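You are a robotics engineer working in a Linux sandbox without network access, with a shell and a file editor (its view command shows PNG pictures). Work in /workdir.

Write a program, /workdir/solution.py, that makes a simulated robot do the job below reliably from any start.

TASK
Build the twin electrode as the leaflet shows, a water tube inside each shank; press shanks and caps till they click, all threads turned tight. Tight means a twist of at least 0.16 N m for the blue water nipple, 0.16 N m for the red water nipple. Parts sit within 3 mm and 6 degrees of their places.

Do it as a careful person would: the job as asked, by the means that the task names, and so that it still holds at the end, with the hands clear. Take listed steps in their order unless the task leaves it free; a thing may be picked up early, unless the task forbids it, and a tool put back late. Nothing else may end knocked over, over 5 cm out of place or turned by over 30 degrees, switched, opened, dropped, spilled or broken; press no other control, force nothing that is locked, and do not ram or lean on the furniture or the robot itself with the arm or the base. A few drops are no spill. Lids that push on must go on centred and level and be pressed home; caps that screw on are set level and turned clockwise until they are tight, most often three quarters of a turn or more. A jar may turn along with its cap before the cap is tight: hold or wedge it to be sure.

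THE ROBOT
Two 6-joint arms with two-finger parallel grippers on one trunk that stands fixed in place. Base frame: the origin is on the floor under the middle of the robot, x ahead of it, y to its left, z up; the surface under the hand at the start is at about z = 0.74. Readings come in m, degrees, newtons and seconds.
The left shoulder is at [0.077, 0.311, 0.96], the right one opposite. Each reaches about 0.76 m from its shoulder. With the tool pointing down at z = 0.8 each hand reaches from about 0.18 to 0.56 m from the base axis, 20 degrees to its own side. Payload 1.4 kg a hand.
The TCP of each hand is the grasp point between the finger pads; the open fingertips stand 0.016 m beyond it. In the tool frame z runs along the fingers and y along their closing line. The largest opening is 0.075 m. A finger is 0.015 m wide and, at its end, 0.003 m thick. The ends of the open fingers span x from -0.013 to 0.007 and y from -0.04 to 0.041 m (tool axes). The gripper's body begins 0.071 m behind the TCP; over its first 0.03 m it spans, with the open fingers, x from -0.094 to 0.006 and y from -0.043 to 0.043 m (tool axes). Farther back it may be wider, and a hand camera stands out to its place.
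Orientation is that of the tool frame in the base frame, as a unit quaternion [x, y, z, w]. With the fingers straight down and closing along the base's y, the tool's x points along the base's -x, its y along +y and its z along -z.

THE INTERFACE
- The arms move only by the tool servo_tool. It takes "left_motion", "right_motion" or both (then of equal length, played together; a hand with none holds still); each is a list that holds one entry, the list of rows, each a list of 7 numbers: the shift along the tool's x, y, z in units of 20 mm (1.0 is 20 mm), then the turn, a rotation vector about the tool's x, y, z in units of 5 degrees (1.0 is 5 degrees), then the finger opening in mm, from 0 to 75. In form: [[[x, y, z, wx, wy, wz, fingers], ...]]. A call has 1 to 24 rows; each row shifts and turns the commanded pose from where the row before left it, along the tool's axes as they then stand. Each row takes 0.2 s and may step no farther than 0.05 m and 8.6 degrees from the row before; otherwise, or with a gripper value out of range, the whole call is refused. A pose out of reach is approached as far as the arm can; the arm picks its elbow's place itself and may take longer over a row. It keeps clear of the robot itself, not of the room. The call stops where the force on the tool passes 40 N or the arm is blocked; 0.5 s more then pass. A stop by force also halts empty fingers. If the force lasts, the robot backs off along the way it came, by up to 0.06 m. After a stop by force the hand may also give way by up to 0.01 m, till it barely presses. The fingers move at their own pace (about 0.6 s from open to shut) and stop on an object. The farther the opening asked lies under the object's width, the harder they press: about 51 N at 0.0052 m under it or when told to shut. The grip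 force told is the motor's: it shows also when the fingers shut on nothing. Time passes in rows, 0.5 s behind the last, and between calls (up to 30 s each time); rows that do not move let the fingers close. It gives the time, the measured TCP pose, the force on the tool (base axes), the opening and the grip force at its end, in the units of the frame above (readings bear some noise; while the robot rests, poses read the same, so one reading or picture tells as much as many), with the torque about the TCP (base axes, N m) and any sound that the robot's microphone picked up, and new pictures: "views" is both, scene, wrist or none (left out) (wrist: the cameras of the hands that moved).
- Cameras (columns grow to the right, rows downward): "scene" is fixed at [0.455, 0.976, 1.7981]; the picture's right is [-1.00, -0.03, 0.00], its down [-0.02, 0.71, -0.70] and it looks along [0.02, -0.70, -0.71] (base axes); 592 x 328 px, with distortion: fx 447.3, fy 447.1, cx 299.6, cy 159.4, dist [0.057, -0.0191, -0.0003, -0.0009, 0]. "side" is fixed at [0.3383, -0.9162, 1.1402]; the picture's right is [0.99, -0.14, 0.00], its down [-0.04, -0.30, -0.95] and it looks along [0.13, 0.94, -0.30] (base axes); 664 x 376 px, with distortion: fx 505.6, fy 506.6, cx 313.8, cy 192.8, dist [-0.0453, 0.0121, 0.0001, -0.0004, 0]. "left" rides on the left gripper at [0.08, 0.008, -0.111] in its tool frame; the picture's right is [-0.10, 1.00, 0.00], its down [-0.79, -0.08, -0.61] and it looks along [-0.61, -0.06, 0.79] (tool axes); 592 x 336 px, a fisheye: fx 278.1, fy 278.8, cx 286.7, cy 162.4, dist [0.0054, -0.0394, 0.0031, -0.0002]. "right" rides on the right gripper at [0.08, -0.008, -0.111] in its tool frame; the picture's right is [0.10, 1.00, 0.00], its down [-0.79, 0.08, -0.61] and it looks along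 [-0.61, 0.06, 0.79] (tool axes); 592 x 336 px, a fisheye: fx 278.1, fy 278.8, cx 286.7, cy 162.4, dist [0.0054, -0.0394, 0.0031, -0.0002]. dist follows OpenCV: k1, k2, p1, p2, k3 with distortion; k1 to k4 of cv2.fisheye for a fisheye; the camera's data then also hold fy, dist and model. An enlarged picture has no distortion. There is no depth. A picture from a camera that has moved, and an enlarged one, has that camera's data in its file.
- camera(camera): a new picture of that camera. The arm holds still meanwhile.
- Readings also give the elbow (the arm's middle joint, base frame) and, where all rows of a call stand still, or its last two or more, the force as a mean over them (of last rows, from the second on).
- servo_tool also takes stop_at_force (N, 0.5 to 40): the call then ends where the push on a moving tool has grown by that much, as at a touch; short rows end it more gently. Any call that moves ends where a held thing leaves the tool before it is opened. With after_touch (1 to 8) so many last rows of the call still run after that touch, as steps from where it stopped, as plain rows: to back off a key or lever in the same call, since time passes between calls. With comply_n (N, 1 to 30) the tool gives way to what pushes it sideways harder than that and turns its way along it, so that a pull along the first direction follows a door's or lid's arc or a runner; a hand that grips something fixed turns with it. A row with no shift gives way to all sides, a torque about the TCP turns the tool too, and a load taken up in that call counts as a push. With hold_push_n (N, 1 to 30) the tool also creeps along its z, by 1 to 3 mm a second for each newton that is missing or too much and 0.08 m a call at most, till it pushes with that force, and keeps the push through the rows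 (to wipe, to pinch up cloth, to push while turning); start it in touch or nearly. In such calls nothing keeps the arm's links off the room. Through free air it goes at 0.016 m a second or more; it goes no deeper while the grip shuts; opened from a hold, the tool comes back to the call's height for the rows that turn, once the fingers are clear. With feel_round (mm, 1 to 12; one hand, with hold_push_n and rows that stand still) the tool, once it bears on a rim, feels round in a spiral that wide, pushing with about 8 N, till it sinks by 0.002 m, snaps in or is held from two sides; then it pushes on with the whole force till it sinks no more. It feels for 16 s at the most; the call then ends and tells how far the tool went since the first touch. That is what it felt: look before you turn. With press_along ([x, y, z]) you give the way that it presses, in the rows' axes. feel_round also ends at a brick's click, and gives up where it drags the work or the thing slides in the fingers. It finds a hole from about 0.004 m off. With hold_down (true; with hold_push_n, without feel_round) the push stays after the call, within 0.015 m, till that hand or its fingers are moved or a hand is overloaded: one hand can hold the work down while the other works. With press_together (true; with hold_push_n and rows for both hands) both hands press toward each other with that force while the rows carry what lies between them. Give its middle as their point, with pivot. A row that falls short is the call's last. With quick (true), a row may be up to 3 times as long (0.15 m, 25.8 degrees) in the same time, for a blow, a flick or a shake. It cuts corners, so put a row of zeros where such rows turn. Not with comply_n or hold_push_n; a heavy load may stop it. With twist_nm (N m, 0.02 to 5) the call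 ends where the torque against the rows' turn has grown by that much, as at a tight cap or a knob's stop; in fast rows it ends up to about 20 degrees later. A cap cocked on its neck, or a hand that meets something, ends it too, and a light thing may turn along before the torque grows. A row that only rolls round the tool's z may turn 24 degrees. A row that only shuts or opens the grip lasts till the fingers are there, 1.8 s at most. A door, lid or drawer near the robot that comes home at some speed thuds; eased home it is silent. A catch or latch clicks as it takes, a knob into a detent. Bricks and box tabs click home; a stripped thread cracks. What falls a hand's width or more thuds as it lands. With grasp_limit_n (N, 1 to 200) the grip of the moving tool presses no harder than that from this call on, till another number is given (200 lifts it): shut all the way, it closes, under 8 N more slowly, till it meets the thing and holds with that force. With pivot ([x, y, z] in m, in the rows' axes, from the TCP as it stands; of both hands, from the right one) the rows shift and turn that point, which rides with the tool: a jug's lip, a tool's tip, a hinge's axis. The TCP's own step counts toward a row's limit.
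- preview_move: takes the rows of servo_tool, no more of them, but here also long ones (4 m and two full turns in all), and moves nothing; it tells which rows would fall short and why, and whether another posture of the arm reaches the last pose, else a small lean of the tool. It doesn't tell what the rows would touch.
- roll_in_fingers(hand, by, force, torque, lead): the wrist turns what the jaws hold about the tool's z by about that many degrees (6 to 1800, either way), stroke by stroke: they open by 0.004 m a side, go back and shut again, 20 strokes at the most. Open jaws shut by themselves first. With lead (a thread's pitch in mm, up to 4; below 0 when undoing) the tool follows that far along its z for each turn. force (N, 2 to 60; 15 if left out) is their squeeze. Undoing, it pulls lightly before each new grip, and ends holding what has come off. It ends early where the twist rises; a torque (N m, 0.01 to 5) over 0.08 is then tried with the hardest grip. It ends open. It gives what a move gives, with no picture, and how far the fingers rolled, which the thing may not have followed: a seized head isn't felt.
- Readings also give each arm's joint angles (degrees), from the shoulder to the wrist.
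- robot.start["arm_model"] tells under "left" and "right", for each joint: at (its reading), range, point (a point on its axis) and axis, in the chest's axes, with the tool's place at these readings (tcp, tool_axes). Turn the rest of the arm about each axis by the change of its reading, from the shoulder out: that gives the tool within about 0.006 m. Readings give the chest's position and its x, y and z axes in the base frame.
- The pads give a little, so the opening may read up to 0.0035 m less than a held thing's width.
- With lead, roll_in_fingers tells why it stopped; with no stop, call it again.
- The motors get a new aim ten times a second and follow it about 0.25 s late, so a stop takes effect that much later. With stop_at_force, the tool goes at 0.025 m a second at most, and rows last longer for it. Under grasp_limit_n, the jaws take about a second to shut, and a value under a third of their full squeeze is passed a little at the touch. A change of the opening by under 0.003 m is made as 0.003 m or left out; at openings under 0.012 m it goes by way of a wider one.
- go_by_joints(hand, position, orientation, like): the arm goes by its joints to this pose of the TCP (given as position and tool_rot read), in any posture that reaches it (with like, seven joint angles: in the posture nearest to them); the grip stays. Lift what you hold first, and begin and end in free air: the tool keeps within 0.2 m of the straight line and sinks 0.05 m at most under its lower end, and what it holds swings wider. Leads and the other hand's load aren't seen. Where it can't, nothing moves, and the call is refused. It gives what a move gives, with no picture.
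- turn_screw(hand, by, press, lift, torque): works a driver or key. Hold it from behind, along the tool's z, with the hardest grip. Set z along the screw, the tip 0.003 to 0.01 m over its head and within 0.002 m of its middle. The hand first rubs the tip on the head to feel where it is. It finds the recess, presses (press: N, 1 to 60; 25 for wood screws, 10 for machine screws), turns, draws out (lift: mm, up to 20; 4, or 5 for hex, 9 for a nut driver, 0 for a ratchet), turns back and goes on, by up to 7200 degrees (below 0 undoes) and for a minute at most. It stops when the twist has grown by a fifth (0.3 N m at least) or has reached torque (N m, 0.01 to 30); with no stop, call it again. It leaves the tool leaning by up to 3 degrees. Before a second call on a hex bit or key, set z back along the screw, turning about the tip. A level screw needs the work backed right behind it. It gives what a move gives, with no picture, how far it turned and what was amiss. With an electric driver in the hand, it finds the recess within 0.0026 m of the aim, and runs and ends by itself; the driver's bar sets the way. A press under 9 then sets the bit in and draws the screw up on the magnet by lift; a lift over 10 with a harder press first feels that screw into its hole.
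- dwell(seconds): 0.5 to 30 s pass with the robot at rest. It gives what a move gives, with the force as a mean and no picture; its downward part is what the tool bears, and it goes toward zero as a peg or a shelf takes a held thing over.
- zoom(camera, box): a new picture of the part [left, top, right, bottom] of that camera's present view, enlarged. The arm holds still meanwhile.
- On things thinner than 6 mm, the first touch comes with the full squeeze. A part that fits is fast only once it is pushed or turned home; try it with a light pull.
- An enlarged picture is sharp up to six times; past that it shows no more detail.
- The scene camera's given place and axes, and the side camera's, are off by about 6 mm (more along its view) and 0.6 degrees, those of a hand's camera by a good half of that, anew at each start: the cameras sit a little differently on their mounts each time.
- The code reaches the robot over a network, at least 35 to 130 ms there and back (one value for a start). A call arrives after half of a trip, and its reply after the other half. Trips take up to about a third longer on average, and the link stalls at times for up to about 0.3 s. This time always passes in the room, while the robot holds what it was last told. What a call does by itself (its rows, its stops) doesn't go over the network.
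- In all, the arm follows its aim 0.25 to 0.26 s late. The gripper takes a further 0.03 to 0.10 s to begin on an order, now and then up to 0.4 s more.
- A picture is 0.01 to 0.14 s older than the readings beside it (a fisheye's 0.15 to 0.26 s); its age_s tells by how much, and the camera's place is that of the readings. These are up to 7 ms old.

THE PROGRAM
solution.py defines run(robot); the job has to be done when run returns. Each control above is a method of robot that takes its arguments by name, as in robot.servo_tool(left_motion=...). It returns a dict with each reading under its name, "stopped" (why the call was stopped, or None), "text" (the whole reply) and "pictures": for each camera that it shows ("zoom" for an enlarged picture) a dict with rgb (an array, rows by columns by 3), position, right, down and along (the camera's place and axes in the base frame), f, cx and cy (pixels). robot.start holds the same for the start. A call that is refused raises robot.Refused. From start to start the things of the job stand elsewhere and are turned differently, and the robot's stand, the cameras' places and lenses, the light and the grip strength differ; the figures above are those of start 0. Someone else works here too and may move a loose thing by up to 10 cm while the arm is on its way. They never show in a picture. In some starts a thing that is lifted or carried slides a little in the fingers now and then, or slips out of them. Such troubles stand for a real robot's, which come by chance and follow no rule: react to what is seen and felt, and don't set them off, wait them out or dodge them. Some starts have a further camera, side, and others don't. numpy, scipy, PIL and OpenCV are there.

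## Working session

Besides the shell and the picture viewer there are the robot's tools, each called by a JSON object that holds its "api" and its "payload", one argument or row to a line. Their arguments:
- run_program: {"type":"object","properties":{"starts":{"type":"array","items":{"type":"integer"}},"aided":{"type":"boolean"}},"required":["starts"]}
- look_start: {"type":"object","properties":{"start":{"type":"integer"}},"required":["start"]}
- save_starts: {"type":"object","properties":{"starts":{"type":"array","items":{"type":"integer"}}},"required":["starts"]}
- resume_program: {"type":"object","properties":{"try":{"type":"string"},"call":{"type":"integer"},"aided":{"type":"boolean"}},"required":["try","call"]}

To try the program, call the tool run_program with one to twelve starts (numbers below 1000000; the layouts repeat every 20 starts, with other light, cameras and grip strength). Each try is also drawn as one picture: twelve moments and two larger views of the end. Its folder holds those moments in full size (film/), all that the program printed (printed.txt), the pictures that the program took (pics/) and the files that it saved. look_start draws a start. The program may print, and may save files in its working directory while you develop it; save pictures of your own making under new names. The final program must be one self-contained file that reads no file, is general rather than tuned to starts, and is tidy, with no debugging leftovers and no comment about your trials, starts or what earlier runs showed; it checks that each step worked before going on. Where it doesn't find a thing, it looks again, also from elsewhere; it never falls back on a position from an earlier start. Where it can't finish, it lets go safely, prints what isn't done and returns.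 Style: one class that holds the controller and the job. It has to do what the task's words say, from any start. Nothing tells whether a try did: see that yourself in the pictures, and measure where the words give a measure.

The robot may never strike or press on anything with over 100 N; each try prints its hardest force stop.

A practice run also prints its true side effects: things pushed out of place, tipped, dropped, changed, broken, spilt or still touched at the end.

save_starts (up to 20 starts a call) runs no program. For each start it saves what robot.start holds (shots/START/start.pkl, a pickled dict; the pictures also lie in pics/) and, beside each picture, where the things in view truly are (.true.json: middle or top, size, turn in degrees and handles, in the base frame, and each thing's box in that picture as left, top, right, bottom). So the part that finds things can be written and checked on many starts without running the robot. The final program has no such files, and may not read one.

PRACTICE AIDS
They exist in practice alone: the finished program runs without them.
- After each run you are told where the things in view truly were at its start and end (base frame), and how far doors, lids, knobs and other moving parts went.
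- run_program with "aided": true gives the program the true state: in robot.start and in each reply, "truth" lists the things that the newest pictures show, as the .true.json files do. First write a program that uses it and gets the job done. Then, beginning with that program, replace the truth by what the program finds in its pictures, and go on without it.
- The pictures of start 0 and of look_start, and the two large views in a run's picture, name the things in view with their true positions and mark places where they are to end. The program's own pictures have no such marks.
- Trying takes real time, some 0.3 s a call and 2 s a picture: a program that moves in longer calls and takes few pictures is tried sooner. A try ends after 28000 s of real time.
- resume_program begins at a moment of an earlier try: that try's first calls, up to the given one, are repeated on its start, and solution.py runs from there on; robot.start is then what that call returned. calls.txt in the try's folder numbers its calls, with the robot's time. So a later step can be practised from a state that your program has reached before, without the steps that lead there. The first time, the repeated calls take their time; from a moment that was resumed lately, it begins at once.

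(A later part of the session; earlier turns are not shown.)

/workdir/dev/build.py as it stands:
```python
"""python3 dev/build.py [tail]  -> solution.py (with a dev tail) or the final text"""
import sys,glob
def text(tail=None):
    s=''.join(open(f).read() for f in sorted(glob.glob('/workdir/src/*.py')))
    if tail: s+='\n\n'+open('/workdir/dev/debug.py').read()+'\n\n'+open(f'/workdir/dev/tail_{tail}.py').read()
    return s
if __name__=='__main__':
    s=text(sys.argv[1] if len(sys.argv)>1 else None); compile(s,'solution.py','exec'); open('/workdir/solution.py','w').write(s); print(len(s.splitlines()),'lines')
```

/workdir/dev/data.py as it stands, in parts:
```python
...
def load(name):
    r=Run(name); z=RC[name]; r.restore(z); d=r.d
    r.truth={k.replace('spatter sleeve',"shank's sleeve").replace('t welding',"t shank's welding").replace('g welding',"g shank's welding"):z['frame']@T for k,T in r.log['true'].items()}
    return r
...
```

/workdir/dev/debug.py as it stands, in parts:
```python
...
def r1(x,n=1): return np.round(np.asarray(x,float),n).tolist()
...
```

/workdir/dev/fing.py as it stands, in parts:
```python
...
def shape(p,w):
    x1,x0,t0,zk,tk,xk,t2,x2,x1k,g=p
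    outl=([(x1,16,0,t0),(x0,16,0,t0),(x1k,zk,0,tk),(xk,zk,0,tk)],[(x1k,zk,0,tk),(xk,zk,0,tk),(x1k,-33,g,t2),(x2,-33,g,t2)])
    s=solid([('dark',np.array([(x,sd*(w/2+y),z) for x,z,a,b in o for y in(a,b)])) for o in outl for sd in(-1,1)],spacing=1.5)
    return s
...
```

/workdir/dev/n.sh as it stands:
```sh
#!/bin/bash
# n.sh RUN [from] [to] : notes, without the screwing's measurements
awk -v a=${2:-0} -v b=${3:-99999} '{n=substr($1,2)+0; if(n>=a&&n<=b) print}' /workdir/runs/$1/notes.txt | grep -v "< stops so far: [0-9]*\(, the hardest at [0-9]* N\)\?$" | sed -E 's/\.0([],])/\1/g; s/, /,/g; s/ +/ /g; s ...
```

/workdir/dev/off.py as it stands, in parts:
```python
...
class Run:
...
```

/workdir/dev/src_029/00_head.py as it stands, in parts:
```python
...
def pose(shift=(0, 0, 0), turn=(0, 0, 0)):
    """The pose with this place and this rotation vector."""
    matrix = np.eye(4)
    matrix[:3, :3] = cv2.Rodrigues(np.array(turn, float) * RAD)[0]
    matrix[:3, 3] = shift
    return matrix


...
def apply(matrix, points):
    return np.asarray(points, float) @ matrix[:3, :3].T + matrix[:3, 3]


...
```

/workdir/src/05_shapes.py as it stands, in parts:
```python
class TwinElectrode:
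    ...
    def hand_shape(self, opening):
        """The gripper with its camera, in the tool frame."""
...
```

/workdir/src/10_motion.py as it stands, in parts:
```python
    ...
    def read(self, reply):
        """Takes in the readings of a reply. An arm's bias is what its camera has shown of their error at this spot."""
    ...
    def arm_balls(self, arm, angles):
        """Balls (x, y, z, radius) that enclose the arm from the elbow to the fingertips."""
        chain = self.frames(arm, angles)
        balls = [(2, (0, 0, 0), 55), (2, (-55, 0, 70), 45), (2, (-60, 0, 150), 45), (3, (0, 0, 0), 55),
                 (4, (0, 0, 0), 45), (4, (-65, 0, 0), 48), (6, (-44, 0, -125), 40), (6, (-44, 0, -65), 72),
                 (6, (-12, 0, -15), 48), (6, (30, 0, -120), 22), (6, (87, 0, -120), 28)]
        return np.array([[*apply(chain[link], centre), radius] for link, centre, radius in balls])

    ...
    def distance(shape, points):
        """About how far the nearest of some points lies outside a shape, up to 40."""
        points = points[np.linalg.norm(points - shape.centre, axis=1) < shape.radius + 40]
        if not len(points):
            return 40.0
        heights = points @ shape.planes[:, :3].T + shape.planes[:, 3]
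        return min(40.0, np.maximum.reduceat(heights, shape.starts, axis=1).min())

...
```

{"api": "resume_program", "payload": {
  "try": "033_start194",
  "call": 865,
  "aided": true
}}

```text
start 194: the program ran to its end; ended at 1624 s after 28 calls; force stops 0; side effects: none; picture: runs/034_start194/film.png
truly, at the start (base frame, m): long water tube middle [0.457, 0.24, 0.791], turned -85.0 degrees; spatter sleeve middle [0.384, 0.152, 0.752], turned -121.0 degrees; short water tube middle [0.508, -0.284, 0.779], turned -100.0 degrees; spatter sleeve middle [0.355, -0.157, 0.752], turned -127.0 degrees; long shank middle [0.395, -0.037, 0.752], turned -142.0 degrees; welding cap middle [0.633, 0.118, 0.748], turned 162.0 degrees; blue water nipple middle [0.564, 0.215, 0.753], turned -39.0 degrees; blue dust cap middle [0.633, 0.308, 0.75], turned 48.0 degrees; short shank middle [0.762, -0.233, 0.752], turned 168.0 degrees; welding cap middle [0.381, -0.283, 0.748], turned -18.0 degrees; red water nipple middle [0.608, -0.395, 0.753], turned -178.0 degrees; red dust cap middle [0.414, -0.11, 0.75], turned -135.0 degrees; short shank block middle [0.508, -0.284, 0.75], turned -100.0 degrees; long shank block middle [0.457, 0.24, 0.75], turned -85.0 degrees
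truly, at the end (base frame, m): spatter sleeve middle [0.525, 0.033, 0.816], turned 154.0 degrees; short water tube middle [0.525, -0.033, 0.795], turned -112.0 degrees; spatter sleeve middle [0.524, -0.033, 0.816], turned -76.0 degrees; long shank middle [0.525, 0.033, 0.826], turned 149.0 degrees; welding cap middle [0.525, 0.033, 0.876], turned 80.0 degrees; blue water nipple middle [0.525, 0.09, 0.802], turned 167.0 degrees; blue dust cap middle [0.525, 0.09, 0.816], turned 34.0 degrees; short shank middle [0.525, -0.033, 0.814], turned -87.0 degrees; welding cap middle [0.381, -0.283, 0.748], turned -18.0 degrees; red water nipple middle [0.525, -0.09, 0.802], turned -90.0 degrees; red dust cap middle [0.525, -0.09, 0.816], turned -166.0 degrees; long shank block middle [0.457, 0.24, 0.75], turned -85.0 degrees; short shank block middle [0.508, -0.284, 0.75], turned -100.0 degrees
[867 t1580] after confirm set [-0.1, 0.7, 127.3] lean [-6.3, 1.6]
[893] The twin electrode is built.
real 56 s, cpu 4 s, sim 1624 s, calls 893, pics 9
```

```bash
cd /workdir/dev; W=200 ./n.sh 034_start194; cd ..; python3 dev/build.py run
```

```text
[867 t1580] m [0,0,126] -> [-0.1,0.7,127.3] lean [-6.3,1.6] [95,87] true [-1,2,127] tilt 11 b [-1,-1,-0]
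[867 t1580] after confirm set [-0.1,0.7,127.3] lean [-6.3,1.6]
[867 t1580] STEP long shank's welding cap set
[877 t1598] closed left width 15.4 in hand [1.5,-0,19.3] [-0.33,0,-0.94]
[879 t1601] regrip left width 15.4 watcher 8.1 ['left','right']
[882 t1602] m [-0.5,0.4,127.3] -> [-0.4,-0,127.7] lean [-6.2,4.1] [94,78] true [-1,2,127] tilt 11 b [-1,-0,-1]
[885 t1613] press 30 None tilt 19.0
[887 t1613] m [-0.6,0,126.5] -> [0.2,0.1,126] lean [-0.3,-0.7] [100,100] true [-0,1,126] tilt 3 b [-1,0,-1]
[891 t1616] m [0,0,126] -> [-0.1,0,126.4] lean [-1,0.2] [97,97] true [-0,1,126] tilt 3 b [-1,0,-1]
[893 t1624] PRINT The twin electrode is built.
2266 lines
```

{"api": "run_program", "payload": {
  "starts": [221,241,233,234,222,226,224,225,227,228,230,231],
  "aided": true
}}

```text
start 221: the program ran to its end; ended at 2045 s after 1026 calls; force stops 0; side effects: none; picture: runs/035_start221/film.png
truly, at the start (base frame, m): long water tube middle [0.416, 0.303, 0.791], turned -86.0 degrees; spatter sleeve middle [0.571, 0.399, 0.752], turned -146.0 degrees; short water tube middle [0.471, -0.079, 0.779], turned -96.0 degrees; spatter sleeve middle [0.544, -0.211, 0.752], turned 13.0 degrees; long shank middle [0.583, 0.063, 0.752], turned 94.0 degrees; welding cap middle [0.656, 0.406, 0.748], turned 83.0 degrees; blue water nipple middle [0.433, 0.132, 0.753], turned 179.0 degrees; blue dust cap middle [0.475, 0.37, 0.75], turned -38.0 degrees; short shank middle [0.66, -0.019, 0.752], turned -23.0 degrees; welding cap middle [0.44, -0.346, 0.748], turned 144.0 degrees; red water nipple middle [0.655, -0.156, 0.753], turned -155.0 degrees; red dust cap middle [0.558, -0.163, 0.75], turned 90.0 degrees; long shank block middle [0.416, 0.303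, 0.75], turned -86.0 degrees; short shank block middle [0.471, -0.079, 0.75], turned -96.0 degrees
truly, at the end (base frame, m): long water tube middle [0.525, 0.133, 0.807], turned -161.0 degrees; spatter sleeve middle [0.525, 0.133, 0.816], turned 133.0 degrees; short water tube middle [0.525, 0.067, 0.795], turned -135.0 degrees; spatter sleeve middle [0.525, 0.066, 0.816], turned 19.0 degrees; long shank middle [0.525, 0.133, 0.826], turned 161.0 degrees; welding cap middle [0.525, 0.133, 0.876], turned 109.0 degrees; blue water nipple middle [0.525, 0.19, 0.802], turned 93.0 degrees; blue dust cap middle [0.525, 0.19, 0.816], turned -100.0 degrees; short shank middle [0.525, 0.067, 0.814], turned 160.0 degrees; welding cap middle [0.525, 0.067, 0.852], turned -144.0 degrees; red water nipple middle [0.525, 0.01, 0.802], turned 136.0 degrees; red dust cap middle [0.525, 0.01, 0.816], turned 97.0 degrees; long shank block middle [0.416, 0.303, 0.75], turned -86.0 degrees
[430] Trying again: the red dust cap is not where it was seen
[1026] The twin electrode is built.
real 2700 s, cpu 333 s, sim 2045 s, calls 1026, pics 257

start 241: the program ran to its end; ended at 1989 s after 997 calls; force stops 0; side effects: none; picture: runs/035_start241/film.png
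truly, at the start (base frame, m): long water tube middle [0.416, 0.303, 0.791], turned -86.0 degrees; spatter sleeve middle [0.571, 0.399, 0.752], turned -146.0 degrees; short water tube middle [0.471, -0.079, 0.779], turned -96.0 degrees; spatter sleeve middle [0.544, -0.211, 0.752], turned 13.0 degrees; long shank middle [0.583, 0.063, 0.752], turned 94.0 degrees; welding cap middle [0.656, 0.406, 0.748], turned 83.0 degrees; blue water nipple middle [0.433, 0.132, 0.753], turned 179.0 degrees; blue dust cap middle [0.475, 0.37, 0.75], turned -38.0 degrees; short shank middle [0.66, -0.019, 0.752], turned -23.0 degrees; welding cap middle [0.44, -0.346, 0.748], turned 144.0 degrees; red water nipple middle [0.655, -0.156, 0.753], turned -155.0 degrees; red dust cap middle [0.558, -0.163, 0.75], turned 90.0 degrees; long shank block middle [0.416, 0.303, 0.75], turned -86.0 degrees; short shank block middle [0.471, -0.079, 0.75], turned -96.0 degrees
truly, at the end (base frame, m): long water tube middle [0.525, 0.133, 0.807], turned -150.0 degrees; spatter sleeve middle [0.525, 0.133, 0.816], turned 149.0 degrees; short water tube middle [0.525, 0.067, 0.795], turned -69.0 degrees; spatter sleeve middle [0.525, 0.068, 0.816], turned 34.0 degrees; long shank middle [0.525, 0.133, 0.826], turned 137.0 degrees; welding cap middle [0.525, 0.133, 0.876], turned 109.0 degrees; blue water nipple middle [0.525, 0.19, 0.802], turned 80.0 degrees; blue dust cap middle [0.525, 0.19, 0.816], turned -63.0 degrees; short shank middle [0.525, 0.067, 0.814], turned 159.0 degrees; welding cap middle [0.525, 0.067, 0.852], turned -138.0 degrees; red water nipple middle [0.525, 0.01, 0.802], turned -80.0 degrees; red dust cap middle [0.525, 0.01, 0.816], turned 136.0 degrees; long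 shank block middle [0.416, 0.303, 0.75], turned -86.0 degrees
[690] Trying again: the short shank is not where it was seen
[931] Trying again: the short shank's welding cap can not be set in as it is held
[932] Trying again: the short shank's welding cap can not be set in as it is held
[997] The twin electrode is built.
real 2697 s, cpu 336 s, sim 1989 s, calls 997, pics 249

start 233: the program ran to its end; ended at 1883 s after 1028 calls; force stops 0; side effects: none; picture: runs/035_start233/film.png
truly, at the start (base frame, m): long water tube middle [0.497, 0.144, 0.791], turned -107.0 degrees; spatter sleeve middle [0.336, 0.066, 0.752], turned 55.0 degrees; short water tube middle [0.398, -0.325, 0.779], turned -88.0 degrees; spatter sleeve middle [0.371, -0.163, 0.752], turned -70.0 degrees; long shank middle [0.497, 0.297, 0.752], turned 112.0 degrees; welding cap middle [0.728, 0.044, 0.748], turned 80.0 degrees; blue water nipple middle [0.487, 0.194, 0.756], turned 64.0 degrees; blue dust cap middle [0.735, 0.135, 0.75], turned 71.0 degrees; short shank middle [0.628, -0.42, 0.752], turned 33.0 degrees; welding cap middle [0.469, -0.082, 0.748], turned 109.0 degrees; red water nipple middle [0.506, -0.288, 0.753], turned 167.0 degrees; red dust cap middle [0.326, -0.114, 0.75], turned 98.0 degrees; short shank block middle [0.398, -0.325, 0.75], turned -88.0 degrees; long shank block middle [0.497, 0.144, 0.75], turned -107.0 degrees
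truly, at the end (base frame, m): long water tube middle [0.525, -0.067, 0.807], turned -160.0 degrees; spatter sleeve middle [0.525, -0.067, 0.816], turned -33.0 degrees; short water tube middle [0.525, -0.133, 0.795], turned 9.0 degrees; spatter sleeve middle [0.524, -0.133, 0.816], turned -121.0 degrees; long shank middle [0.525, -0.067, 0.826], turned 160.0 degrees; welding cap middle [0.525, -0.067, 0.876], turned 28.0 degrees; blue water nipple middle [0.525, -0.01, 0.802], turned 124.0 degrees; blue dust cap middle [0.525, -0.01, 0.816], turned 46.0 degrees; short shank middle [0.525, -0.133, 0.814], turned -120.0 degrees; welding cap middle [0.525, -0.133, 0.852], turned -171.0 degrees; red water nipple middle [0.525, -0.19, 0.802], turned -83.0 degrees; red dust cap middle [0.525, -0.19, 0.816], turned 62.0 degrees; short shank block middle [0.398, -0.325, 0.75], turned -88.0 degrees; long shank block middle [0.497, 0.143, 0.751], turned -107.0 degrees
[961] Trying again: the fingers missed the short shank's welding cap
[1028] The twin electrode is built.
real 2458 s, cpu 214 s, sim 1883 s, calls 1028, pics 255

start 234: the program ran to its end; ended at 1761 s after 961 calls; force stops 0; side effects: none; picture: runs/035_start234/film.png
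truly, at the start (base frame, m): long water tube middle [0.457, 0.24, 0.791], turned -85.0 degrees; spatter sleeve middle [0.384, 0.152, 0.752], turned -121.0 degrees; short water tube middle [0.508, -0.284, 0.779], turned -100.0 degrees; spatter sleeve middle [0.355, -0.157, 0.752], turned -127.0 degrees; long shank middle [0.395, -0.037, 0.752], turned -142.0 degrees; welding cap middle [0.633, 0.118, 0.748], turned 162.0 degrees; blue water nipple middle [0.564, 0.215, 0.753], turned -39.0 degrees; blue dust cap middle [0.633, 0.308, 0.75], turned 48.0 degrees; short shank middle [0.762, -0.233, 0.752], turned 168.0 degrees; welding cap middle [0.381, -0.283, 0.748], turned -18.0 degrees; red water nipple middle [0.608, -0.395, 0.753], turned -178.0 degrees; red dust cap middle [0.414, -0.11, 0.75], turned -135.0 degrees; short shank block middle [0.508, -0.284, 0.75], turned -100.0 degrees; long shank block middle [0.457, 0.24, 0.75], turned -85.0 degrees
truly, at the end (base frame, m): long water tube middle [0.525, 0.033, 0.807], turned -150.0 degrees; spatter sleeve middle [0.525, 0.033, 0.816], turned 118.0 degrees; short water tube middle [0.525, -0.033, 0.795], turned -91.0 degrees; spatter sleeve middle [0.525, -0.034, 0.816], turned -90.0 degrees; long shank middle [0.525, 0.033, 0.826], turned -143.0 degrees; welding cap middle [0.525, 0.033, 0.876], turned 80.0 degrees; blue water nipple middle [0.525, 0.09, 0.802], turned 72.0 degrees; blue dust cap middle [0.525, 0.09, 0.816], turned 39.0 degrees; short shank middle [0.525, -0.033, 0.814], turned -89.0 degrees; welding cap middle [0.525, -0.033, 0.852], turned -138.0 degrees; red water nipple middle [0.525, -0.09, 0.802], turned -104.0 degrees; red dust cap middle [0.525, -0.09, 0.816], turned -165.0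 degrees; long shank block middle [0.457, 0.24, 0.75], turned -85.0 degrees; short shank block middle [0.508, -0.284, 0.75], turned -100.0 degrees
[555] Trying again: the long shank is not where it was seen
[562] Trying again: the left arm was stopped: left hand out of reach, approached as far as the arm can
[567] Trying again: the left arm was stopped: left hand out of reach, approached as far as the arm can
[572] Trying again: the left arm was stopped: left hand out of reach, approached as far as the arm can
[671] Trying again: the right arm was stopped: stopped in row 17 (right hand): the held thing left the tool; the commanded pose is now the measured one
[961] The twin electrode is built.
real 2365 s, cpu 193 s, sim 1761 s, calls 961, pics 261

start 222: the program ran to its end; ended at 1638 s after 895 calls; force stops 0; side effects: none; picture: runs/035_start222/film.png
truly, at the start (base frame, m): long water tube middle [0.278, 0.653, 0.791], turned -46.0 degrees; spatter sleeve middle [0.072, 0.698, 0.752], turned 38.0 degrees; short water tube middle [0.507, 0.205, 0.779], turned -18.0 degrees; spatter sleeve middle [0.323, 0.248, 0.752], turned 15.0 degrees; long shank middle [0.48, 0.422, 0.752], turned -39.0 degrees; welding cap middle [0.201, 0.546, 0.748], turned 121.0 degrees; blue water nipple middle [0.451, 0.547, 0.753], turned 152.0 degrees; blue dust cap middle [0.037, 0.501, 0.75], turned 145.0 degrees; short shank middle [0.654, 0.298, 0.752], turned 51.0 degrees; welding cap middle [0.632, 0.199, 0.748], turned -154.0 degrees; red water nipple middle [0.253, 0.353, 0.753], turned -126.0 degrees; red dust cap middle [0.423, 0.29, 0.75], turned 134.0 degrees; long shank block middle [0.278, 0.653, 0.75], turned -46.0 degrees; short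 shank block middle [0.507, 0.205, 0.75], turned -18.0 degrees
truly, at the end (base frame, m): long water tube middle [0.348, 0.465, 0.807], turned -144.0 degrees; spatter sleeve middle [0.348, 0.465, 0.816], turned -113.0 degrees; short water tube middle [0.395, 0.419, 0.795], turned -29.0 degrees; spatter sleeve middle [0.394, 0.418, 0.816], turned 86.0 degrees; long shank middle [0.348, 0.465, 0.826], turned 148.0 degrees; welding cap middle [0.348, 0.465, 0.876], turned 156.0 degrees; blue water nipple middle [0.308, 0.506, 0.802], turned 144.0 degrees; blue dust cap middle [0.308, 0.506, 0.816], turned 56.0 degrees; short shank middle [0.395, 0.419, 0.814], turned -142.0 degrees; welding cap middle [0.395, 0.419, 0.852], turned -85.0 degrees; red water nipple middle [0.435, 0.378, 0.802], turned -136.0 degrees; red dust cap middle [0.435, 0.378, 0.816], turned 55.0 degrees; long shank block middle [0.278, 0.653, 0.75], turned -46.0 degrees; short shank block middle [0.507, 0.205, 0.75], turned -18.0 degrees
[895] The twin electrode is built.
real 2185 s, cpu 179 s, sim 1638 s, calls 895, pics 245

start 226: the program ran to its end; ended at 1873 s after 1003 calls; force stops 0; side effects: none; picture: runs/035_start226/film.png
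truly, at the start (base frame, m): long water tube middle [0.529, 0.234, 0.791], turned -107.0 degrees; spatter sleeve middle [0.655, -0.001, 0.752], turned 42.0 degrees; short water tube middle [0.473, -0.275, 0.779], turned -86.0 degrees; spatter sleeve middle [0.593, -0.169, 0.752], turned 96.0 degrees; long shank middle [0.432, 0.183, 0.752], turned 12.0 degrees; welding cap middle [0.339, 0.327, 0.748], turned -17.0 degrees; blue water nipple middle [0.466, 0.356, 0.753], turned 16.0 degrees; blue dust cap middle [0.656, 0.253, 0.75], turned 71.0 degrees; short shank middle [0.609, -0.382, 0.752], turned -14.0 degrees; welding cap middle [0.454, -0.36, 0.748], turned -179.0 degrees; red water nipple middle [0.576, -0.297, 0.753], turned 150.0 degrees; red dust cap middle [0.346, -0.114, 0.75], turned -168.0 degrees; short shank block middle [0.473, -0.275, 0.75], turned -86.0 degrees; long shank block middle [0.529, 0.234, 0.75], turned -107.0 degrees
truly, at the end (base frame, m): long water tube middle [0.525, 0.033, 0.807], turned -112.0 degrees; spatter sleeve middle [0.525, 0.033, 0.816], turned 30.0 degrees; short water tube middle [0.525, -0.033, 0.795], turned -81.0 degrees; spatter sleeve middle [0.525, -0.034, 0.816], turned 136.0 degrees; long shank middle [0.525, 0.033, 0.826], turned -120.0 degrees; welding cap middle [0.525, 0.033, 0.876], turned 118.0 degrees; blue water nipple middle [0.525, 0.09, 0.802], turned -165.0 degrees; blue dust cap middle [0.525, 0.09, 0.816], turned 43.0 degrees; short shank middle [0.525, -0.033, 0.814], turned 160.0 degrees; welding cap middle [0.525, -0.033, 0.852], turned -79.0 degrees; red water nipple middle [0.525, -0.09, 0.802], turned -66.0 degrees; red dust cap middle [0.525, -0.09, 0.816], turned -101.0 degrees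; short shank block middle [0.473, -0.275, 0.75], turned -86.0 degrees; long shank block middle [0.531, 0.246, 0.75], turned -100.0 degrees
[559] Trying again: the left arm was stopped: stopped in row 5 (left hand): the held thing left the tool; the commanded pose is now the measured one
[1003] The twin electrode is built.
real 2496 s, cpu 226 s, sim 1873 s, calls 1003, pics 252

start 224: the program ran to its end; ended at 1744 s after 947 calls; force stops 0; side effects: none; picture: runs/035_start224/film.png
truly, at the start (base frame, m): long water tube middle [0.491, 0.338, 0.791], turned -99.0 degrees; spatter sleeve middle [0.419, 0.19, 0.752], turned 70.0 degrees; short water tube middle [0.588, -0.166, 0.779], turned -88.0 degrees; spatter sleeve middle [0.394, 0.044, 0.752], turned -126.0 degrees; long shank middle [0.556, 0.253, 0.752], turned 57.0 degrees; welding cap middle [0.658, 0.498, 0.748], turned 95.0 degrees; blue water nipple middle [0.622, 0.27, 0.753], turned 15.0 degrees; blue dust cap middle [0.631, 0.083, 0.75], turned -10.0 degrees; short shank middle [0.526, -0.292, 0.752], turned -114.0 degrees; welding cap middle [0.446, 0.019, 0.748], turned -124.0 degrees; red water nipple middle [0.42, -0.071, 0.753], turned -122.0 degrees; red dust cap middle [0.552, -0.085, 0.75], turned 71.0 degrees; long shank block middle [0.491, 0.338, 0.75], turned -99.0 degrees; short shank block middle [0.588, -0.166, 0.75], turned -88.0 degrees
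truly, at the end (base frame, m): long water tube middle [0.525, 0.133, 0.807], turned -150.0 degrees; spatter sleeve middle [0.526, 0.133, 0.816], turned 103.0 degrees; short water tube middle [0.525, 0.067, 0.795], turned -93.0 degrees; spatter sleeve middle [0.525, 0.067, 0.816], turned -158.0 degrees; long shank middle [0.525, 0.133, 0.826], turned 160.0 degrees; welding cap middle [0.525, 0.133, 0.876], turned 169.0 degrees; blue water nipple middle [0.525, 0.19, 0.802], turned 126.0 degrees; blue dust cap middle [0.525, 0.19, 0.816], turned -57.0 degrees; short shank middle [0.525, 0.067, 0.814], turned -160.0 degrees; welding cap middle [0.525, 0.067, 0.853], turned 150.0 degrees; red water nipple middle [0.525, 0.01, 0.802], turned -95.0 degrees; red dust cap middle [0.525, 0.01, 0.816], turned 69.0 degrees; long shank block middle [0.491, 0.339, 0.75], turned -99.0 degrees
[947] The twin electrode is built.
real 2335 s, cpu 202 s, sim 1744 s, calls 947, pics 241

start 225: the program ran to its end; ended at 1757 s after 957 calls; force stops 0; side effects: none; picture: runs/035_start225/film.png
truly, at the start (base frame, m): long water tube middle [0.503, 0.173, 0.791], turned -93.0 degrees; spatter sleeve middle [0.387, -0.033, 0.752], turned -73.0 degrees; short water tube middle [0.614, -0.304, 0.779], turned -67.0 degrees; spatter sleeve middle [0.379, -0.247, 0.752], turned 155.0 degrees; long shank middle [0.592, 0.062, 0.752], turned 130.0 degrees; welding cap middle [0.585, 0.248, 0.748], turned 144.0 degrees; blue water nipple middle [0.394, 0.247, 0.753], turned -59.0 degrees; blue dust cap middle [0.399, -0.134, 0.75], turned 29.0 degrees; short shank middle [0.32, -0.355, 0.752], turned 148.0 degrees; welding cap middle [0.626, -0.106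, 0.748], turned 93.0 degrees; red water nipple middle [0.618, -0.071, 0.753], turned 129.0 degrees; red dust cap middle [0.333, -0.171, 0.75], turned -23.0 degrees; long shank block middle [0.503, 0.173, 0.75], turned -93.0 degrees
truly, at the end (base frame, m): long water tube middle [0.525, -0.067, 0.807], turned -89.0 degrees; spatter sleeve middle [0.525, -0.067, 0.816], turned -122.0 degrees; short water tube middle [0.525, -0.133, 0.795], turned -51.0 degrees; spatter sleeve middle [0.525, -0.133, 0.816], turned 136.0 degrees; long shank middle [0.525, -0.067, 0.826], turned -139.0 degrees; welding cap middle [0.525, -0.067, 0.876], turned 81.0 degrees; blue water nipple middle [0.525, -0.01, 0.802], turned 129.0 degrees; blue dust cap middle [0.525, -0.01, 0.816], turned 49.0 degrees; short shank middle [0.525, -0.133, 0.814], turned -120.0 degrees; welding cap middle [0.525, -0.133, 0.852], turned 18.0 degrees; red water nipple middle [0.525, -0.19, 0.802], turned -35.0 degrees; red dust cap middle [0.525, -0.19, 0.816], turned 44.0 degrees; long shank block middle [0.502, 0.173, 0.75], turned -93.0 degrees; short shank block middle [0.614, -0.305, 0.75], turned -67.0 degrees
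[957] The twin electrode is built.
real 2384 s, cpu 200 s, sim 1757 s, calls 957, pics 239

start 227: the program ran to its end; ended at 1744 s after 956 calls; force stops 0; side effects: none; picture: runs/035_start227/film.png
truly, at the start (base frame, m): long water tube middle [0.567, 0.349, 0.791], turned -99.0 degrees; spatter sleeve middle [0.38, 0.17, 0.752], turned -60.0 degrees; short water tube middle [0.554, -0.129, 0.779], turned -58.0 degrees; spatter sleeve middle [0.385, -0.066, 0.752], turned 9.0 degrees; long shank middle [0.684, 0.047, 0.752], turned -124.0 degrees; welding cap middle [0.375, 0.547, 0.748], turned -126.0 degrees; blue water nipple middle [0.41, 0.346, 0.753], turned -76.0 degrees; blue dust cap middle [0.502, 0.281, 0.75], turned 160.0 degrees; short shank middle [0.486, -0.287, 0.752], turned 59.0 degrees; welding cap middle [0.649, -0.239, 0.748], turned -59.0 degrees; red water nipple middle [0.596, 0.038, 0.753], turned -151.0 degrees; red dust cap middle [0.515, -0.216, 0.75], turned 63.0 degrees; short shank block middle [0.554, -0.129, 0.75], turned -58.0 degrees; long shank block middle [0.567, 0.349, 0.75], turned -99.0 degrees
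truly, at the end (base frame, m): long water tube middle [0.525, 0.133, 0.807], turned -132.0 degrees; spatter sleeve middle [0.525, 0.133, 0.816], turned 3.0 degrees; short water tube middle [0.525, 0.067, 0.795], turned -71.0 degrees; spatter sleeve middle [0.525, 0.068, 0.816], turned 22.0 degrees; long shank middle [0.525, 0.133, 0.826], turned 142.0 degrees; welding cap middle [0.525, 0.133, 0.876], turned 92.0 degrees; blue water nipple middle [0.525, 0.19, 0.802], turned 121.0 degrees; blue dust cap middle [0.525, 0.19, 0.816], turned 136.0 degrees; short shank middle [0.525, 0.067, 0.814], turned 180.0 degrees; welding cap middle [0.525, 0.067, 0.852], turned 171.0 degrees; red water nipple middle [0.525, 0.01, 0.802], turned 156.0 degrees; red dust cap middle [0.525, 0.01, 0.816], turned 149.0 degrees; long shank block middle [0.567, 0.349, 0.75], turned -99.0 degrees; short shank block middle [0.553, -0.129, 0.75], turned -58.0 degrees
[873] Trying again: the short shank's welding cap is not where it was seen
[956] The twin electrode is built.
real 2423 s, cpu 206 s, sim 1744 s, calls 956, pics 265

start 228: the program ran to its end; ended at 1670 s after 894 calls; force stops 0; side effects: none; picture: runs/035_start228/film.png
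truly, at the start (base frame, m): long water tube middle [0.529, 0.396, 0.791], turned -78.0 degrees; spatter sleeve middle [0.384, 0.505, 0.752], turned -57.0 degrees; short water tube middle [0.636, -0.1, 0.779], turned -100.0 degrees; spatter sleeve middle [0.56, -0.277, 0.752], turned -162.0 degrees; long shank middle [0.582, 0.279, 0.752], turned -55.0 degrees; welding cap middle [0.317, 0.232, 0.748], turned -43.0 degrees; blue water nipple middle [0.458, 0.423, 0.753], turned -24.0 degrees; blue dust cap middle [0.551, 0.48, 0.75], turned -21.0 degrees; short shank middle [0.634, 0.012, 0.752], turned 161.0 degrees; welding cap middle [0.498, -0.046, 0.748], turned -156.0 degrees; red water nipple middle [0.394, -0.05, 0.753], turned 106.0 degrees; red dust cap middle [0.431, 0.083, 0.75], turned -45.0 degrees; long shank block middle [0.529, 0.396, 0.75], turned -78.0 degrees
truly, at the end (base frame, m): long water tube middle [0.525, 0.183, 0.807], turned -140.0 degrees; spatter sleeve middle [0.525, 0.184, 0.816], turned 170.0 degrees; short water tube middle [0.525, 0.117, 0.795], turned -80.0 degrees; spatter sleeve middle [0.525, 0.117, 0.816], turned -92.0 degrees; long shank middle [0.525, 0.183, 0.826], turned 98.0 degrees; welding cap middle [0.525, 0.183, 0.876], turned 149.0 degrees; blue water nipple middle [0.525, 0.24, 0.802], turned 145.0 degrees; blue dust cap middle [0.525, 0.24, 0.816], turned -96.0 degrees; short shank middle [0.525, 0.117, 0.814], turned -150.0 degrees; welding cap middle [0.525, 0.117, 0.852], turned 150.0 degrees; red water nipple middle [0.525, 0.06, 0.802], turned -109.0 degrees; red dust cap middle [0.525, 0.06, 0.816], turned -7.0 degrees; long shank block middle [0.529, 0.396, 0.75], turned -78.0 degrees
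[894] The twin electrode is built.
real 2243 s, cpu 189 s, sim 1670 s, calls 894, pics 232

start 230: the program ran to its end; ended at 1946 s after 1028 calls; force stops 0; side effects: none; picture: runs/035_start230/film.png
truly, at the start (base frame, m): long water tube middle [0.529, 0.279, 0.791], turned -91.0 degrees; spatter sleeve middle [0.458, 0.341, 0.752], turned -124.0 degrees; short water tube middle [0.542, -0.188, 0.779], turned -93.0 degrees; spatter sleeve middle [0.349, -0.162, 0.752], turned -165.0 degrees; long shank middle [0.44, 0.106, 0.755], turned -114.0 degrees; welding cap middle [0.726, 0.422, 0.748], turned 152.0 degrees; blue water nipple middle [0.376, 0.28, 0.753], turned -107.0 degrees; blue dust cap middle [0.599, 0.144, 0.75], turned 164.0 degrees; short shank middle [0.416, -0.107, 0.752], turned 89.0 degrees; welding cap middle [0.535, -0.294, 0.748], turned -90.0 degrees; red water nipple middle [0.606, -0.115, 0.753], turned 135.0 degrees; red dust cap middle [0.619, -0.27, 0.75], turned -12.0 degrees; short shank block middle [0.542, -0.188, 0.75], turned -93.0 degrees; long shank block middle [0.529, 0.279, 0.75], turned -91.0 degrees
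truly, at the end (base frame, m): long water tube middle [0.525, 0.083, 0.807], turned -87.0 degrees; spatter sleeve middle [0.525, 0.083, 0.816], turned -91.0 degrees; short water tube middle [0.525, 0.017, 0.795], turned -39.0 degrees; spatter sleeve middle [0.525, 0.018, 0.816], turned 168.0 degrees; long shank middle [0.525, 0.083, 0.826], turned 150.0 degrees; welding cap middle [0.525, 0.083, 0.876], turned 109.0 degrees; blue water nipple middle [0.525, 0.14, 0.802], turned 158.0 degrees; blue dust cap middle [0.525, 0.14, 0.816], turned 123.0 degrees; short shank middle [0.525, 0.017, 0.814], turned -174.0 degrees; welding cap middle [0.525, 0.017, 0.852], turned -101.0 degrees; red water nipple middle [0.525, -0.04, 0.802], turned 161.0 degrees; red dust cap middle [0.525, -0.04, 0.816], turned 66.0 degrees; long shank block middle [0.529, 0.279, 0.75], turned -91.0 degrees; short shank block middle [0.541, -0.187, 0.75], turned -93.0 degrees
[406] Trying again: the red dust cap is not where it was seen
[596] Trying again: the left arm does not reach that far
[661] Trying again: something holds up the long shank
[1028] The twin electrode is built.
real 2753 s, cpu 267 s, sim 1946 s, calls 1028, pics 277

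start 231: the program ran to its end; ended at 1705 s after 968 calls; force stops 0; side effects: none; picture: runs/035_start231/film.png
truly, at the start (base frame, m): long water tube middle [0.445, 0.257, 0.791], turned -90.0 degrees; spatter sleeve middle [0.339, 0.161, 0.752], turned 27.0 degrees; short water tube middle [0.541, -0.184, 0.779], turned -101.0 degrees; spatter sleeve middle [0.311, -0.277, 0.752], turned -47.0 degrees; long shank middle [0.349, 0.337, 0.752], turned -11.0 degrees; welding cap middle [0.383, 0.068, 0.748], turned 2.0 degrees; blue water nipple middle [0.537, 0.231, 0.753], turned 45.0 degrees; blue dust cap middle [0.67, 0.144, 0.75], turned -125.0 degrees; short shank middle [0.679, -0.267, 0.752], turned 95.0 degrees; welding cap middle [0.33, 0.009, 0.748], turned 150.0 degrees; red water nipple middle [0.452, 0.011, 0.753], turned -55.0 degrees; red dust cap middle [0.376, 0.003, 0.75], turned 140.0 degrees; long shank block middle [0.445, 0.257, 0.75], turned -90.0 degrees; short shank block middle [0.541, -0.184, 0.75], turned -101.0 degrees
truly, at the end (base frame, m): long water tube middle [0.525, 0.083, 0.807], turned -70.0 degrees; spatter sleeve middle [0.525, 0.083, 0.816], turned 76.0 degrees; short water tube middle [0.525, 0.017, 0.795], turned -100.0 degrees; spatter sleeve middle [0.525, 0.017, 0.816], turned -7.0 degrees; long shank middle [0.525, 0.083, 0.826], turned 160.0 degrees; welding cap middle [0.525, 0.083, 0.876], turned 109.0 degrees; blue water nipple middle [0.525, 0.14, 0.802], turned -123.0 degrees; blue dust cap middle [0.525, 0.14, 0.816], turned -114.0 degrees; short shank middle [0.525, 0.017, 0.814], turned -135.0 degrees; welding cap middle [0.525, 0.017, 0.852], turned -112.0 degrees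; red water nipple middle [0.525, -0.04, 0.802], turned 115.0 degrees; red dust cap middle [0.525, -0.04, 0.816], turned 89.0 degrees; long shank block middle [0.445, 0.257, 0.75], turned -90.0 degrees; short shank block middle [0.541, -0.184, 0.75], turned -101.0 degrees
[968] The twin electrode is built.
real 2425 s, cpu 189 s, sim 1705 s, calls 968, pics 277
```

```bash
cd /workdir/dev; cat > end.py <<'EOF'
"""python3 end.py 035: the true end state of aided runs: worst height error and tilt"""
import pickle,numpy as np,glob,sys
SEAT={'nipple':42,'dust cap':66,'tube':20,'shank':37,'sleeve':64}
for f in sorted(glob.glob('/workdir/runs/%s_start*/log.pkl'%sys.argv[1])):
    T=pickle.load(open(f,'rb'))['true']; R=[]
    for k,t in T.items():
        if 'block' in k: continue
        R.append((k,t[2,3],np.degrees(np.arccos(min(1,t[2,2])))))
    caps=sorted(r[1] for r in R if 'welding' in r[0]); dz=[(abs(r[1]-next(v for s,v in SEAT.items() if r[0].endswith(s))),r[0]) for r in R if 'welding' not in r[0]]
    print(f.split('/')[3],len(R),'caps',np.round(caps,1),'worst dz %.1f %s'%max(dz),'| worst tilt %.0f %s'%max((r[2],r[0]) for r in R))
EOF
python3 end.py 035; W=170 ./n.sh 035_start234 545 600 | head -40;  W=170 ./n.sh 035_start234 650 700 | head -30
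```

```text
[547 t984] m [0,0,20] -> [0.5,0.3,19.2] lean [-0.2,-0.2] [74,88] true [0,-1,20] tilt 0 b [-1,-0,-1]
[547 t984] STEP long shank loose
[551 t992] identify right [0.7,0.32] [399,-17,11] [-0.75,-0.66,-0.04]
[551 t992] plan left tilt 57.0 open 50 total 5.5 direct
[555 t1004] last look [0.05] [-0.1,-12.1,5.8,5.3,-0,0.2]
[555 t1004] last look [0.05] [-1.3,-11.9,5.5,5.3,-0,0.1]
[555 t1004] PRINT Trying again: the long shank is not where it was seen
[555 t1004] RECOVER long shank loose False
[555 t1004] recovered loose
[555 t1004] STEP long shank loose
[561 t1013] identify left [0.76,0.4] [310,-58,12] [-0.76,-0.65,-0.05]
[561 t1013] plan left tilt 70.0 open 38 total 5.8 direct
[562 t1013] < left hand out of reach,approached as far as the arm can: row 7 (row 7: the arm would meet the robot's body; short by 0.009 m and 7.0 degrees)
[562 t1018] PRINT Trying again: the left arm was stopped: left hand out of reach,approached as far as the arm can
[562 t1018] RECOVER long shank loose False
[562 t1018] recovered loose
[562 t1018] STEP long shank loose
[566 t1023] identify left [0.78,0.48] [312,-57,11] [-0.75,-0.66,-0.05]
[566 t1023] plan left tilt 70.0 open 38 total 9.1 direct
[567 t1023] < left hand out of reach,approached as far as the arm can: row 7 (row 7: the arm would meet the robot's body; short by 0.008 m and 6.0 degrees)
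[567 t1028] PRINT Trying again: the left arm was stopped: left hand out of reach,approached as far as the arm can
[567 t1028] RECOVER long shank loose False
[567 t1028] recovered loose
[567 t1028] STEP long shank loose
[571 t1033] identify left [0.75,0.46] [312,-57,11] [-0.75,-0.66,-0.05]
[571 t1033] plan left tilt 70.0 open 38 total 12.0 direct
[572 t1033] < left hand out of reach,approached as far as the arm can: row 7 (row 7: the arm would meet the robot's body; short by 0.007 m and 5.0 degrees)
[572 t1037] PRINT Trying again: the left arm was stopped: left hand out of reach,approached as far as the arm can
[572 t1037] RECOVER long shank loose False
[572 t1037] recovered loose
[572 t1037] STEP long shank loose
[576 t1043] identify left [0.75,0.43] [312,-57,11] [-0.75,-0.66,-0.05]
[576 t1043] plan left tilt 0.0 open 38 total 3.0 ROUGH
[579 t1048] last look [0.72] [-0.5,0.3,-0.3,0.4,-0.1,0.6]
[583 t1057] closed left width 20.1 in hand [45.1,-0,-3.1] [-0.97,0,0.22]
[589 t1074] STEP long shank loose
[592 t1077] identify left [0.63,0.35] [321,12,11] [0.49,-0.87,-0.06]
[592 t1077] plan right tilt 57.0 open 50 total 5.4 direct
[596 t1088] last look [0.54] [-0,1,-0.3,-0.1,0.4,-1.3]
[596 t1088] last look [0.54] [-0.1,1,-0.3,-0.1,0.4,-1.3]
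[651 t1181] < heard: snap
[652 t1188] press 21 snap tilt 17.0
[654 t1188] m [-0.2,0.4,38] -> [0.2,-0.1,38.1] lean [0.1,0.4] [68,94] true [0,-1,38] tilt 0 b [-1,-1,-1]
[658 t1192] m [0,-0,38] -> [0.2,-0,38.1] lean [-0,0.2] [78,95] true [0,-1,37] tilt 0 b [-1,-1,-1]
[658 t1192] STEP short shank loose
[661 t1196] identify right [0.77,0.41] [778,-198,12] [-0.99,0.15,-0.06]
[661 t1196] plan right tilt 2.0 open 38 total 11.8 ROUGH
[664 t1200] last look [0.74] [-0.6,-0.4,-0.7,0.1,0.1,0.5]
[670 t1214] closed right width 10.3 in hand [-46.9,0,66.4] [0.69,-0,-0.72]
[671 t1214] < stopped in row 17 (right hand): the held thing left the tool; the commanded pose is now the measured one
[671 t1218] PRINT Trying again: the right arm was stopped: stopped in row 17 (right hand): the held thing left the tool; the commanded pose is now the measured one
[671 t1218] RECOVER short shank loose False
[674 t1222] recovered loose
[674 t1222] STEP short shank loose
[678 t1227] identify right [0.79,0.46] [740,-202,12] [-0.99,0.09,-0.06]
[678 t1227] plan right tilt -42.0 open 38 total 13.6 direct
[681 t1231] last look [0.69] [0.1,0.9,-0.7,0.4,0,-0.1]
[681 t1231] last look [0.69] [0.1,0.9,-0.8,0.4,0,-0.1]
[686 t1242] closed right width 19.9 in hand [-32.7,0,45.2] [0.67,-0,-0.74]
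[687 t1244] STEP short shank held
[687 t1244] setting 4.1 watcher 2.5
[691 t1258] AIM OFF right [-1.6,2.8,-2.6] [-2,-1.3,-0.9]
[697 t1266] m [0.3,0.7,110.7] -> [2.1,0.7,107.9] lean [-0.9,1.7] [63,78] true [1,1,107] tilt 2 b [-2,0,-2]Traceback (most recent call last):
  File "/workdir/dev/end.py", line 9, in <module>
    caps=sorted(r[1] for r in R if 'welding' in r[0]); dz=[(abs(r[1]-next(v for s,v in SEAT.items() if r[0].endswith(s))),r[0]) for r in R if 'welding' not in r[0]]
                                                                     ~~~~^^^^^^^^^^^^^^^^^^^^^^^^^^^^^^^^^^^^^^^^^^^^^^^
StopIteration
```

```bash
cd /workdir/dev; W=170 ./n.sh 035_start226 540 600 | head -30; echo; W=170 ./n.sh 035_start241 905 960 | head -30; echo;  W=170 ./n.sh 035_start233 945 985 | head -30
```

```text
[544 t987] m [0,0,20] -> [0.3,0.4,19] lean [-0.1,-0.4] [76,79] true [1,-1,20] tilt 0 b [1,-1,-0]
[544 t987] STEP long shank loose
[548 t995] identify left [0.63,0.35] [428,172,12] [0.98,0.16,-0.06]
[548 t995] plan left tilt 80.0 open 38 total 7.4 direct
[551 t1002] last look [0.56] [-0.6,-1.8,0.7,0.2,0.3,-0.7]
[551 t1002] last look [0.61] [-2.2,-1.7,0.2,0.3,1,-0.6]
[556 t1012] closed left width 20.3 in hand [42.5,-0,15] [-0.99,0,-0.17]
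[557 t1014] STEP long shank held
[557 t1014] setting 3.5 watcher 3.1
[559 t1020] < stopped in row 5 (left hand): the held thing left the tool; the commanded pose is now the measured one
[559 t1022] PRINT Trying again: the left arm was stopped: stopped in row 5 (left hand): the held thing left the tool; the commanded pose is now the measured one
[559 t1022] RECOVER long shank held False
[566 t1032] m [0,0,39.5] -> [0.7,-0.2,42.4] lean [-1.5,-0] [15] true [40,152,-36] tilt 94 b [0,0,0]
[570 t1042] m [0,0,39.5] -> [-0.8,-0.2,44.3] lean [0.9,0.2] [20] true [40,152,-36] tilt 94 b [0,0,0]
[573 t1045] m [-0,0,38] -> [0.1,0.3,41.5] lean [-0.2,-0.3] [19] true [40,152,-36] tilt 94 b [0,0,0]
[577 t1053] recovered loose
[577 t1053] STEP long shank loose
[580 t1057] identify left [0.49,0.15] [565,169,12] [0.97,-0.23,-0.05]
[580 t1057] plan left tilt 24.0 open 65 total 7.4 ROUGH
[583 t1061] last look [0.59] [-0.6,-3.6,0.7,0.4,0.5,7]
[583 t1061] last look [0.72] [-2.2,-2.4,-0.3,1,1.4,14.1]
[587 t1071] closed left width 20.3 in hand [73.6,0,-32.3] [-0.87,-0,0.49]
[591 t1088] AIM OFF left [-8.3,6.4,0.7] [-2,-2,0.7]
[596 t1097] STEP long shank loose
[599 t1100] identify left [0.49,0.16] [345,-5,12] [0.5,-0.87,-0.05]
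[599 t1100] plan right tilt 57.0 open 50 total 4.9 direct
[600 t1106] AIM OFF left [-0.6,-1.6,3.2] [0.4,-2.7,0.2]

[907 t1800] m [-0.3,-0.7,133.7] -> [0.2,-0.2,133.6] lean [-4.1,-4.3] [100,96] true [0,0,133] tilt 6 b [-0,-1,-1]
[909 t1804] < heard: snap
[910 t1811] press 21 snap tilt 15.0
[912 t1811] m [0.2,-1.2,125.6] -> [-0.4,-0.5,126.2] lean [2.7,-0.7] [100,100] true [1,1,126] tilt 2 b [-1,-2,-1]
[916 t1816] m [0,-0,126] -> [-0,-0.1,126.2] lean [0.9,-1.3] [100,98] true [1,1,126] tilt 2 b [-1,-2,-1]
[916 t1816] STEP short shank's welding cap loose
[919 t1822] identify right [0.76,0.12] [451,-339,8] [-0.79,0.61,-0]
[922 t1828] identify right [0.86,0.23] [448,-338,8] [-0.84,0.54,-0]
[922 t1828] plan right tilt -58.0 open 34 total 13.7 direct
[925 t1834] last look [0.69] [0.5,-1.7,-2.1,0.8,-0.1,0]
[925 t1834] last look [0.88] [3.6,-1.8,-7.1,1.8,-0.2,0]
[930 t1846] closed right width 15.2 in hand [-10.5,0,19.7] [0.85,-0,-0.53]
[931 t1847] STEP short shank's welding cap held
[931 t1847] PRINT Trying again: the short shank's welding cap can not be set in as it is held
[931 t1847] RECOVER short shank's welding cap held False
[932 t1848] recovered held
[932 t1848] STEP short shank's welding cap held
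[932 t1848] PRINT Trying again: the short shank's welding cap can not be set in as it is held
[932 t1848] RECOVER short shank's welding cap held True
[938 t1865] recovered loose
[938 t1865] STEP short shank's welding cap loose
[941 t1870] identify right [0.95,0.31] [394,-247,8] [-0.48,0.88,-0]
[941 t1870] plan right tilt 57.0 open 34 total 5.6 direct
[944 t1879] last look [0.78] [0.3,-0.9,2.2,-1.8,0.2,-0]
[947 t1886] closed right width 15.2 in hand [6.3,0,17.1] [-0.84,-0,-0.54]
[948 t1887] STEP short shank's welding cap held
[948 t1887] setting 7.0 watcher 7.6
[956 t1908] m [-2.4,-1.4,127.7] -> [0.7,1.9,127.2] lean [-0.2,0.2] [100,91] true [2,3,127] tilt 1 b [-2,-0,-2]

[951 t1731] STEP short shank's welding cap loose
[954 t1735] identify right [0.67,0.12] [345,-57,8] [-0.97,0.23,0]
[954 t1735] plan right tilt 57.0 open 34 total 12.6 direct
[957 t1743] last look [0.72] [0.1,0.8,1.5,10.9,0.1,-0]
[960 t1748] < stopped in row 2 (right hand): the held thing left the tool; the commanded pose is now the measured one
[961 t1751] PRINT Trying again: the fingers missed the short shank's welding cap
[961 t1751] RECOVER short shank's welding cap loose False
[964 t1754] recovered loose
[964 t1754] STEP short shank's welding cap loose
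[968 t1760] identify right [0.84,0.28] [362,-59,8] [-0.92,-0.38,-0]
[968 t1760] plan left tilt 57.0 open 34 total 6.1 direct
[972 t1774] last look [0.98] [0.3,5,0.1,-0.4,0.1,0]
[977 t1785] closed left width 15.2 in hand [5.3,0,17.3] [-0.84,-0,-0.55]
[978 t1786] STEP short shank's welding cap held
[978 t1786] setting 7.7 watcher 8.1
[985 t1802] m [-4.2,-1.7,130.3] -> [-4.4,-2.1,130.2] lean [-1.3,0.5] [92,97] true [-6,-3,130] tilt 1 b [-3,-2,-3]
```

```bash
cd /workdir/dev; sed -i "s/if 'block' in k: continue/if not k.endswith((*SEAT,'cap')): continue/" end.py; python3 end.py 035; grep -l "robot's body" ../runs/0[23]*/notes.txt | head; python3 - <<'EOF'
import pickle
print(list(pickle.load(open('/workdir/runs/035_start234/log.pkl','rb'))['true']))
EOF
cat > t9.py <<'EOF'
from off import *
import glob
r=Run('035_start234'); d=r.d
for n,name,k,rep in r.log['calls']:
    if n in (562,567,572):
        d.read(rep); a=d.arms['left']; B=d.arm_balls(a,a.angles); print(r1(a.angles),r1(a.pose[:3,3]),r1(a.pose[:3,2],2),r1(a.pose[:3,0],2))
        print([ (r1(b[:3],0),round(float(np.maximum.reduceat((b[:3]@d.trunk.shape.planes[:,:3].T+d.trunk.shape.planes[:,3]),d.trunk.shape.starts).min()-b[3]))) for b in B[3:9]])
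        print(d.distance(d.trunk.shape,apply(a.pose,d.hand_shape(38).skin)))
EOF
python3 t9.py
```

```text
035_start221 12 caps [102. 126.] worst dz 0.0 red dust cap | worst tilt 1 red dust cap
035_start222 12 caps [102. 126.] worst dz 0.0 red dust cap | worst tilt 2 short shank's welding cap
035_start224 12 caps [103. 126.] worst dz 0.0 blue dust cap | worst tilt 2 short shank's welding cap
035_start225 12 caps [102. 126.] worst dz 0.0 blue dust cap | worst tilt 1 short shank's welding cap
035_start226 12 caps [102. 126.] worst dz 0.0 blue dust cap | worst tilt 2 long shank's welding cap
035_start227 12 caps [102. 126.] worst dz 0.0 long shank | worst tilt 1 short shank's welding cap
035_start228 12 caps [102. 126.] worst dz 0.0 red dust cap | worst tilt 1 long shank's welding cap
035_start230 12 caps [102. 126.] worst dz 0.0 blue dust cap | worst tilt 2 long shank's welding cap
035_start231 12 caps [102. 126.] worst dz 0.0 blue dust cap | worst tilt 2 long shank's welding cap
035_start233 12 caps [102. 126.] worst dz 0.0 short water tube | worst tilt 1 short shank's welding cap
035_start234 12 caps [102. 126.] worst dz 0.0 red dust cap | worst tilt 1 short shank's welding cap
035_start241 12 caps [102. 126.] worst dz 0.0 short shank | worst tilt 2 long shank's welding cap
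../runs/035_start234/notes.txt
['long water tube', "long shank's sleeve", 'short water tube', "short shank's sleeve", 'long shank', "long shank's welding cap", 'blue water nipple', 'blue dust cap', 'short shank', "short shank's welding cap", 'red water nipple', 'red dust cap', 'short shank block', 'long shank block', 'leaflet']
[-67.5, 56.2, 67.8, 63.4, -17.4, 63.7] [304.4, -62.7, 63.4] [0.23, 0.23, -0.95] [0.64, 0.7, 0.32]
[([242.0, -140.0, 280.0], 75), ([238.0, -131.0, 207.0], 37), ([263.0, -191.0, 198.0], 53), ([248.0, -122.0, 168.0], 46), ([261.0, -108.0, 111.0], 27), ([293.0, -74.0, 74.0], 83)]
22.041568204087923
[-67.7, 56.5, 67.3, 64.1, -18.1, 64.5] [305.2, -62.0, 64.1] [0.24, 0.24, -0.94] [0.65, 0.68, 0.34]
[([241.0, -141.0, 279.0], 74), ([237.0, -132.0, 206.0], 36), ([262.0, -192.0, 197.0], 52), ([247.0, -122.0, 167.0], 45), ([261.0, -108.0, 110.0], 27), ([294.0, -74.0, 74.0], 84)]
21.59792467008998
[-67.8, 56.5, 67.6, 63.8, -18.6, 64.8] [305.9, -62.1, 63.8] [0.25, 0.24, -0.94] [0.65, 0.68, 0.34]
[([240.0, -141.0, 278.0], 73), ([236.0, -132.0, 205.0], 35), ([261.0, -192.0, 196.0], 51), ([247.0, -122.0, 166.0], 45), ([261.0, -108.0, 110.0], 27), ([294.0, -74.0, 74.0], 84)]
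21.593610640559433
```

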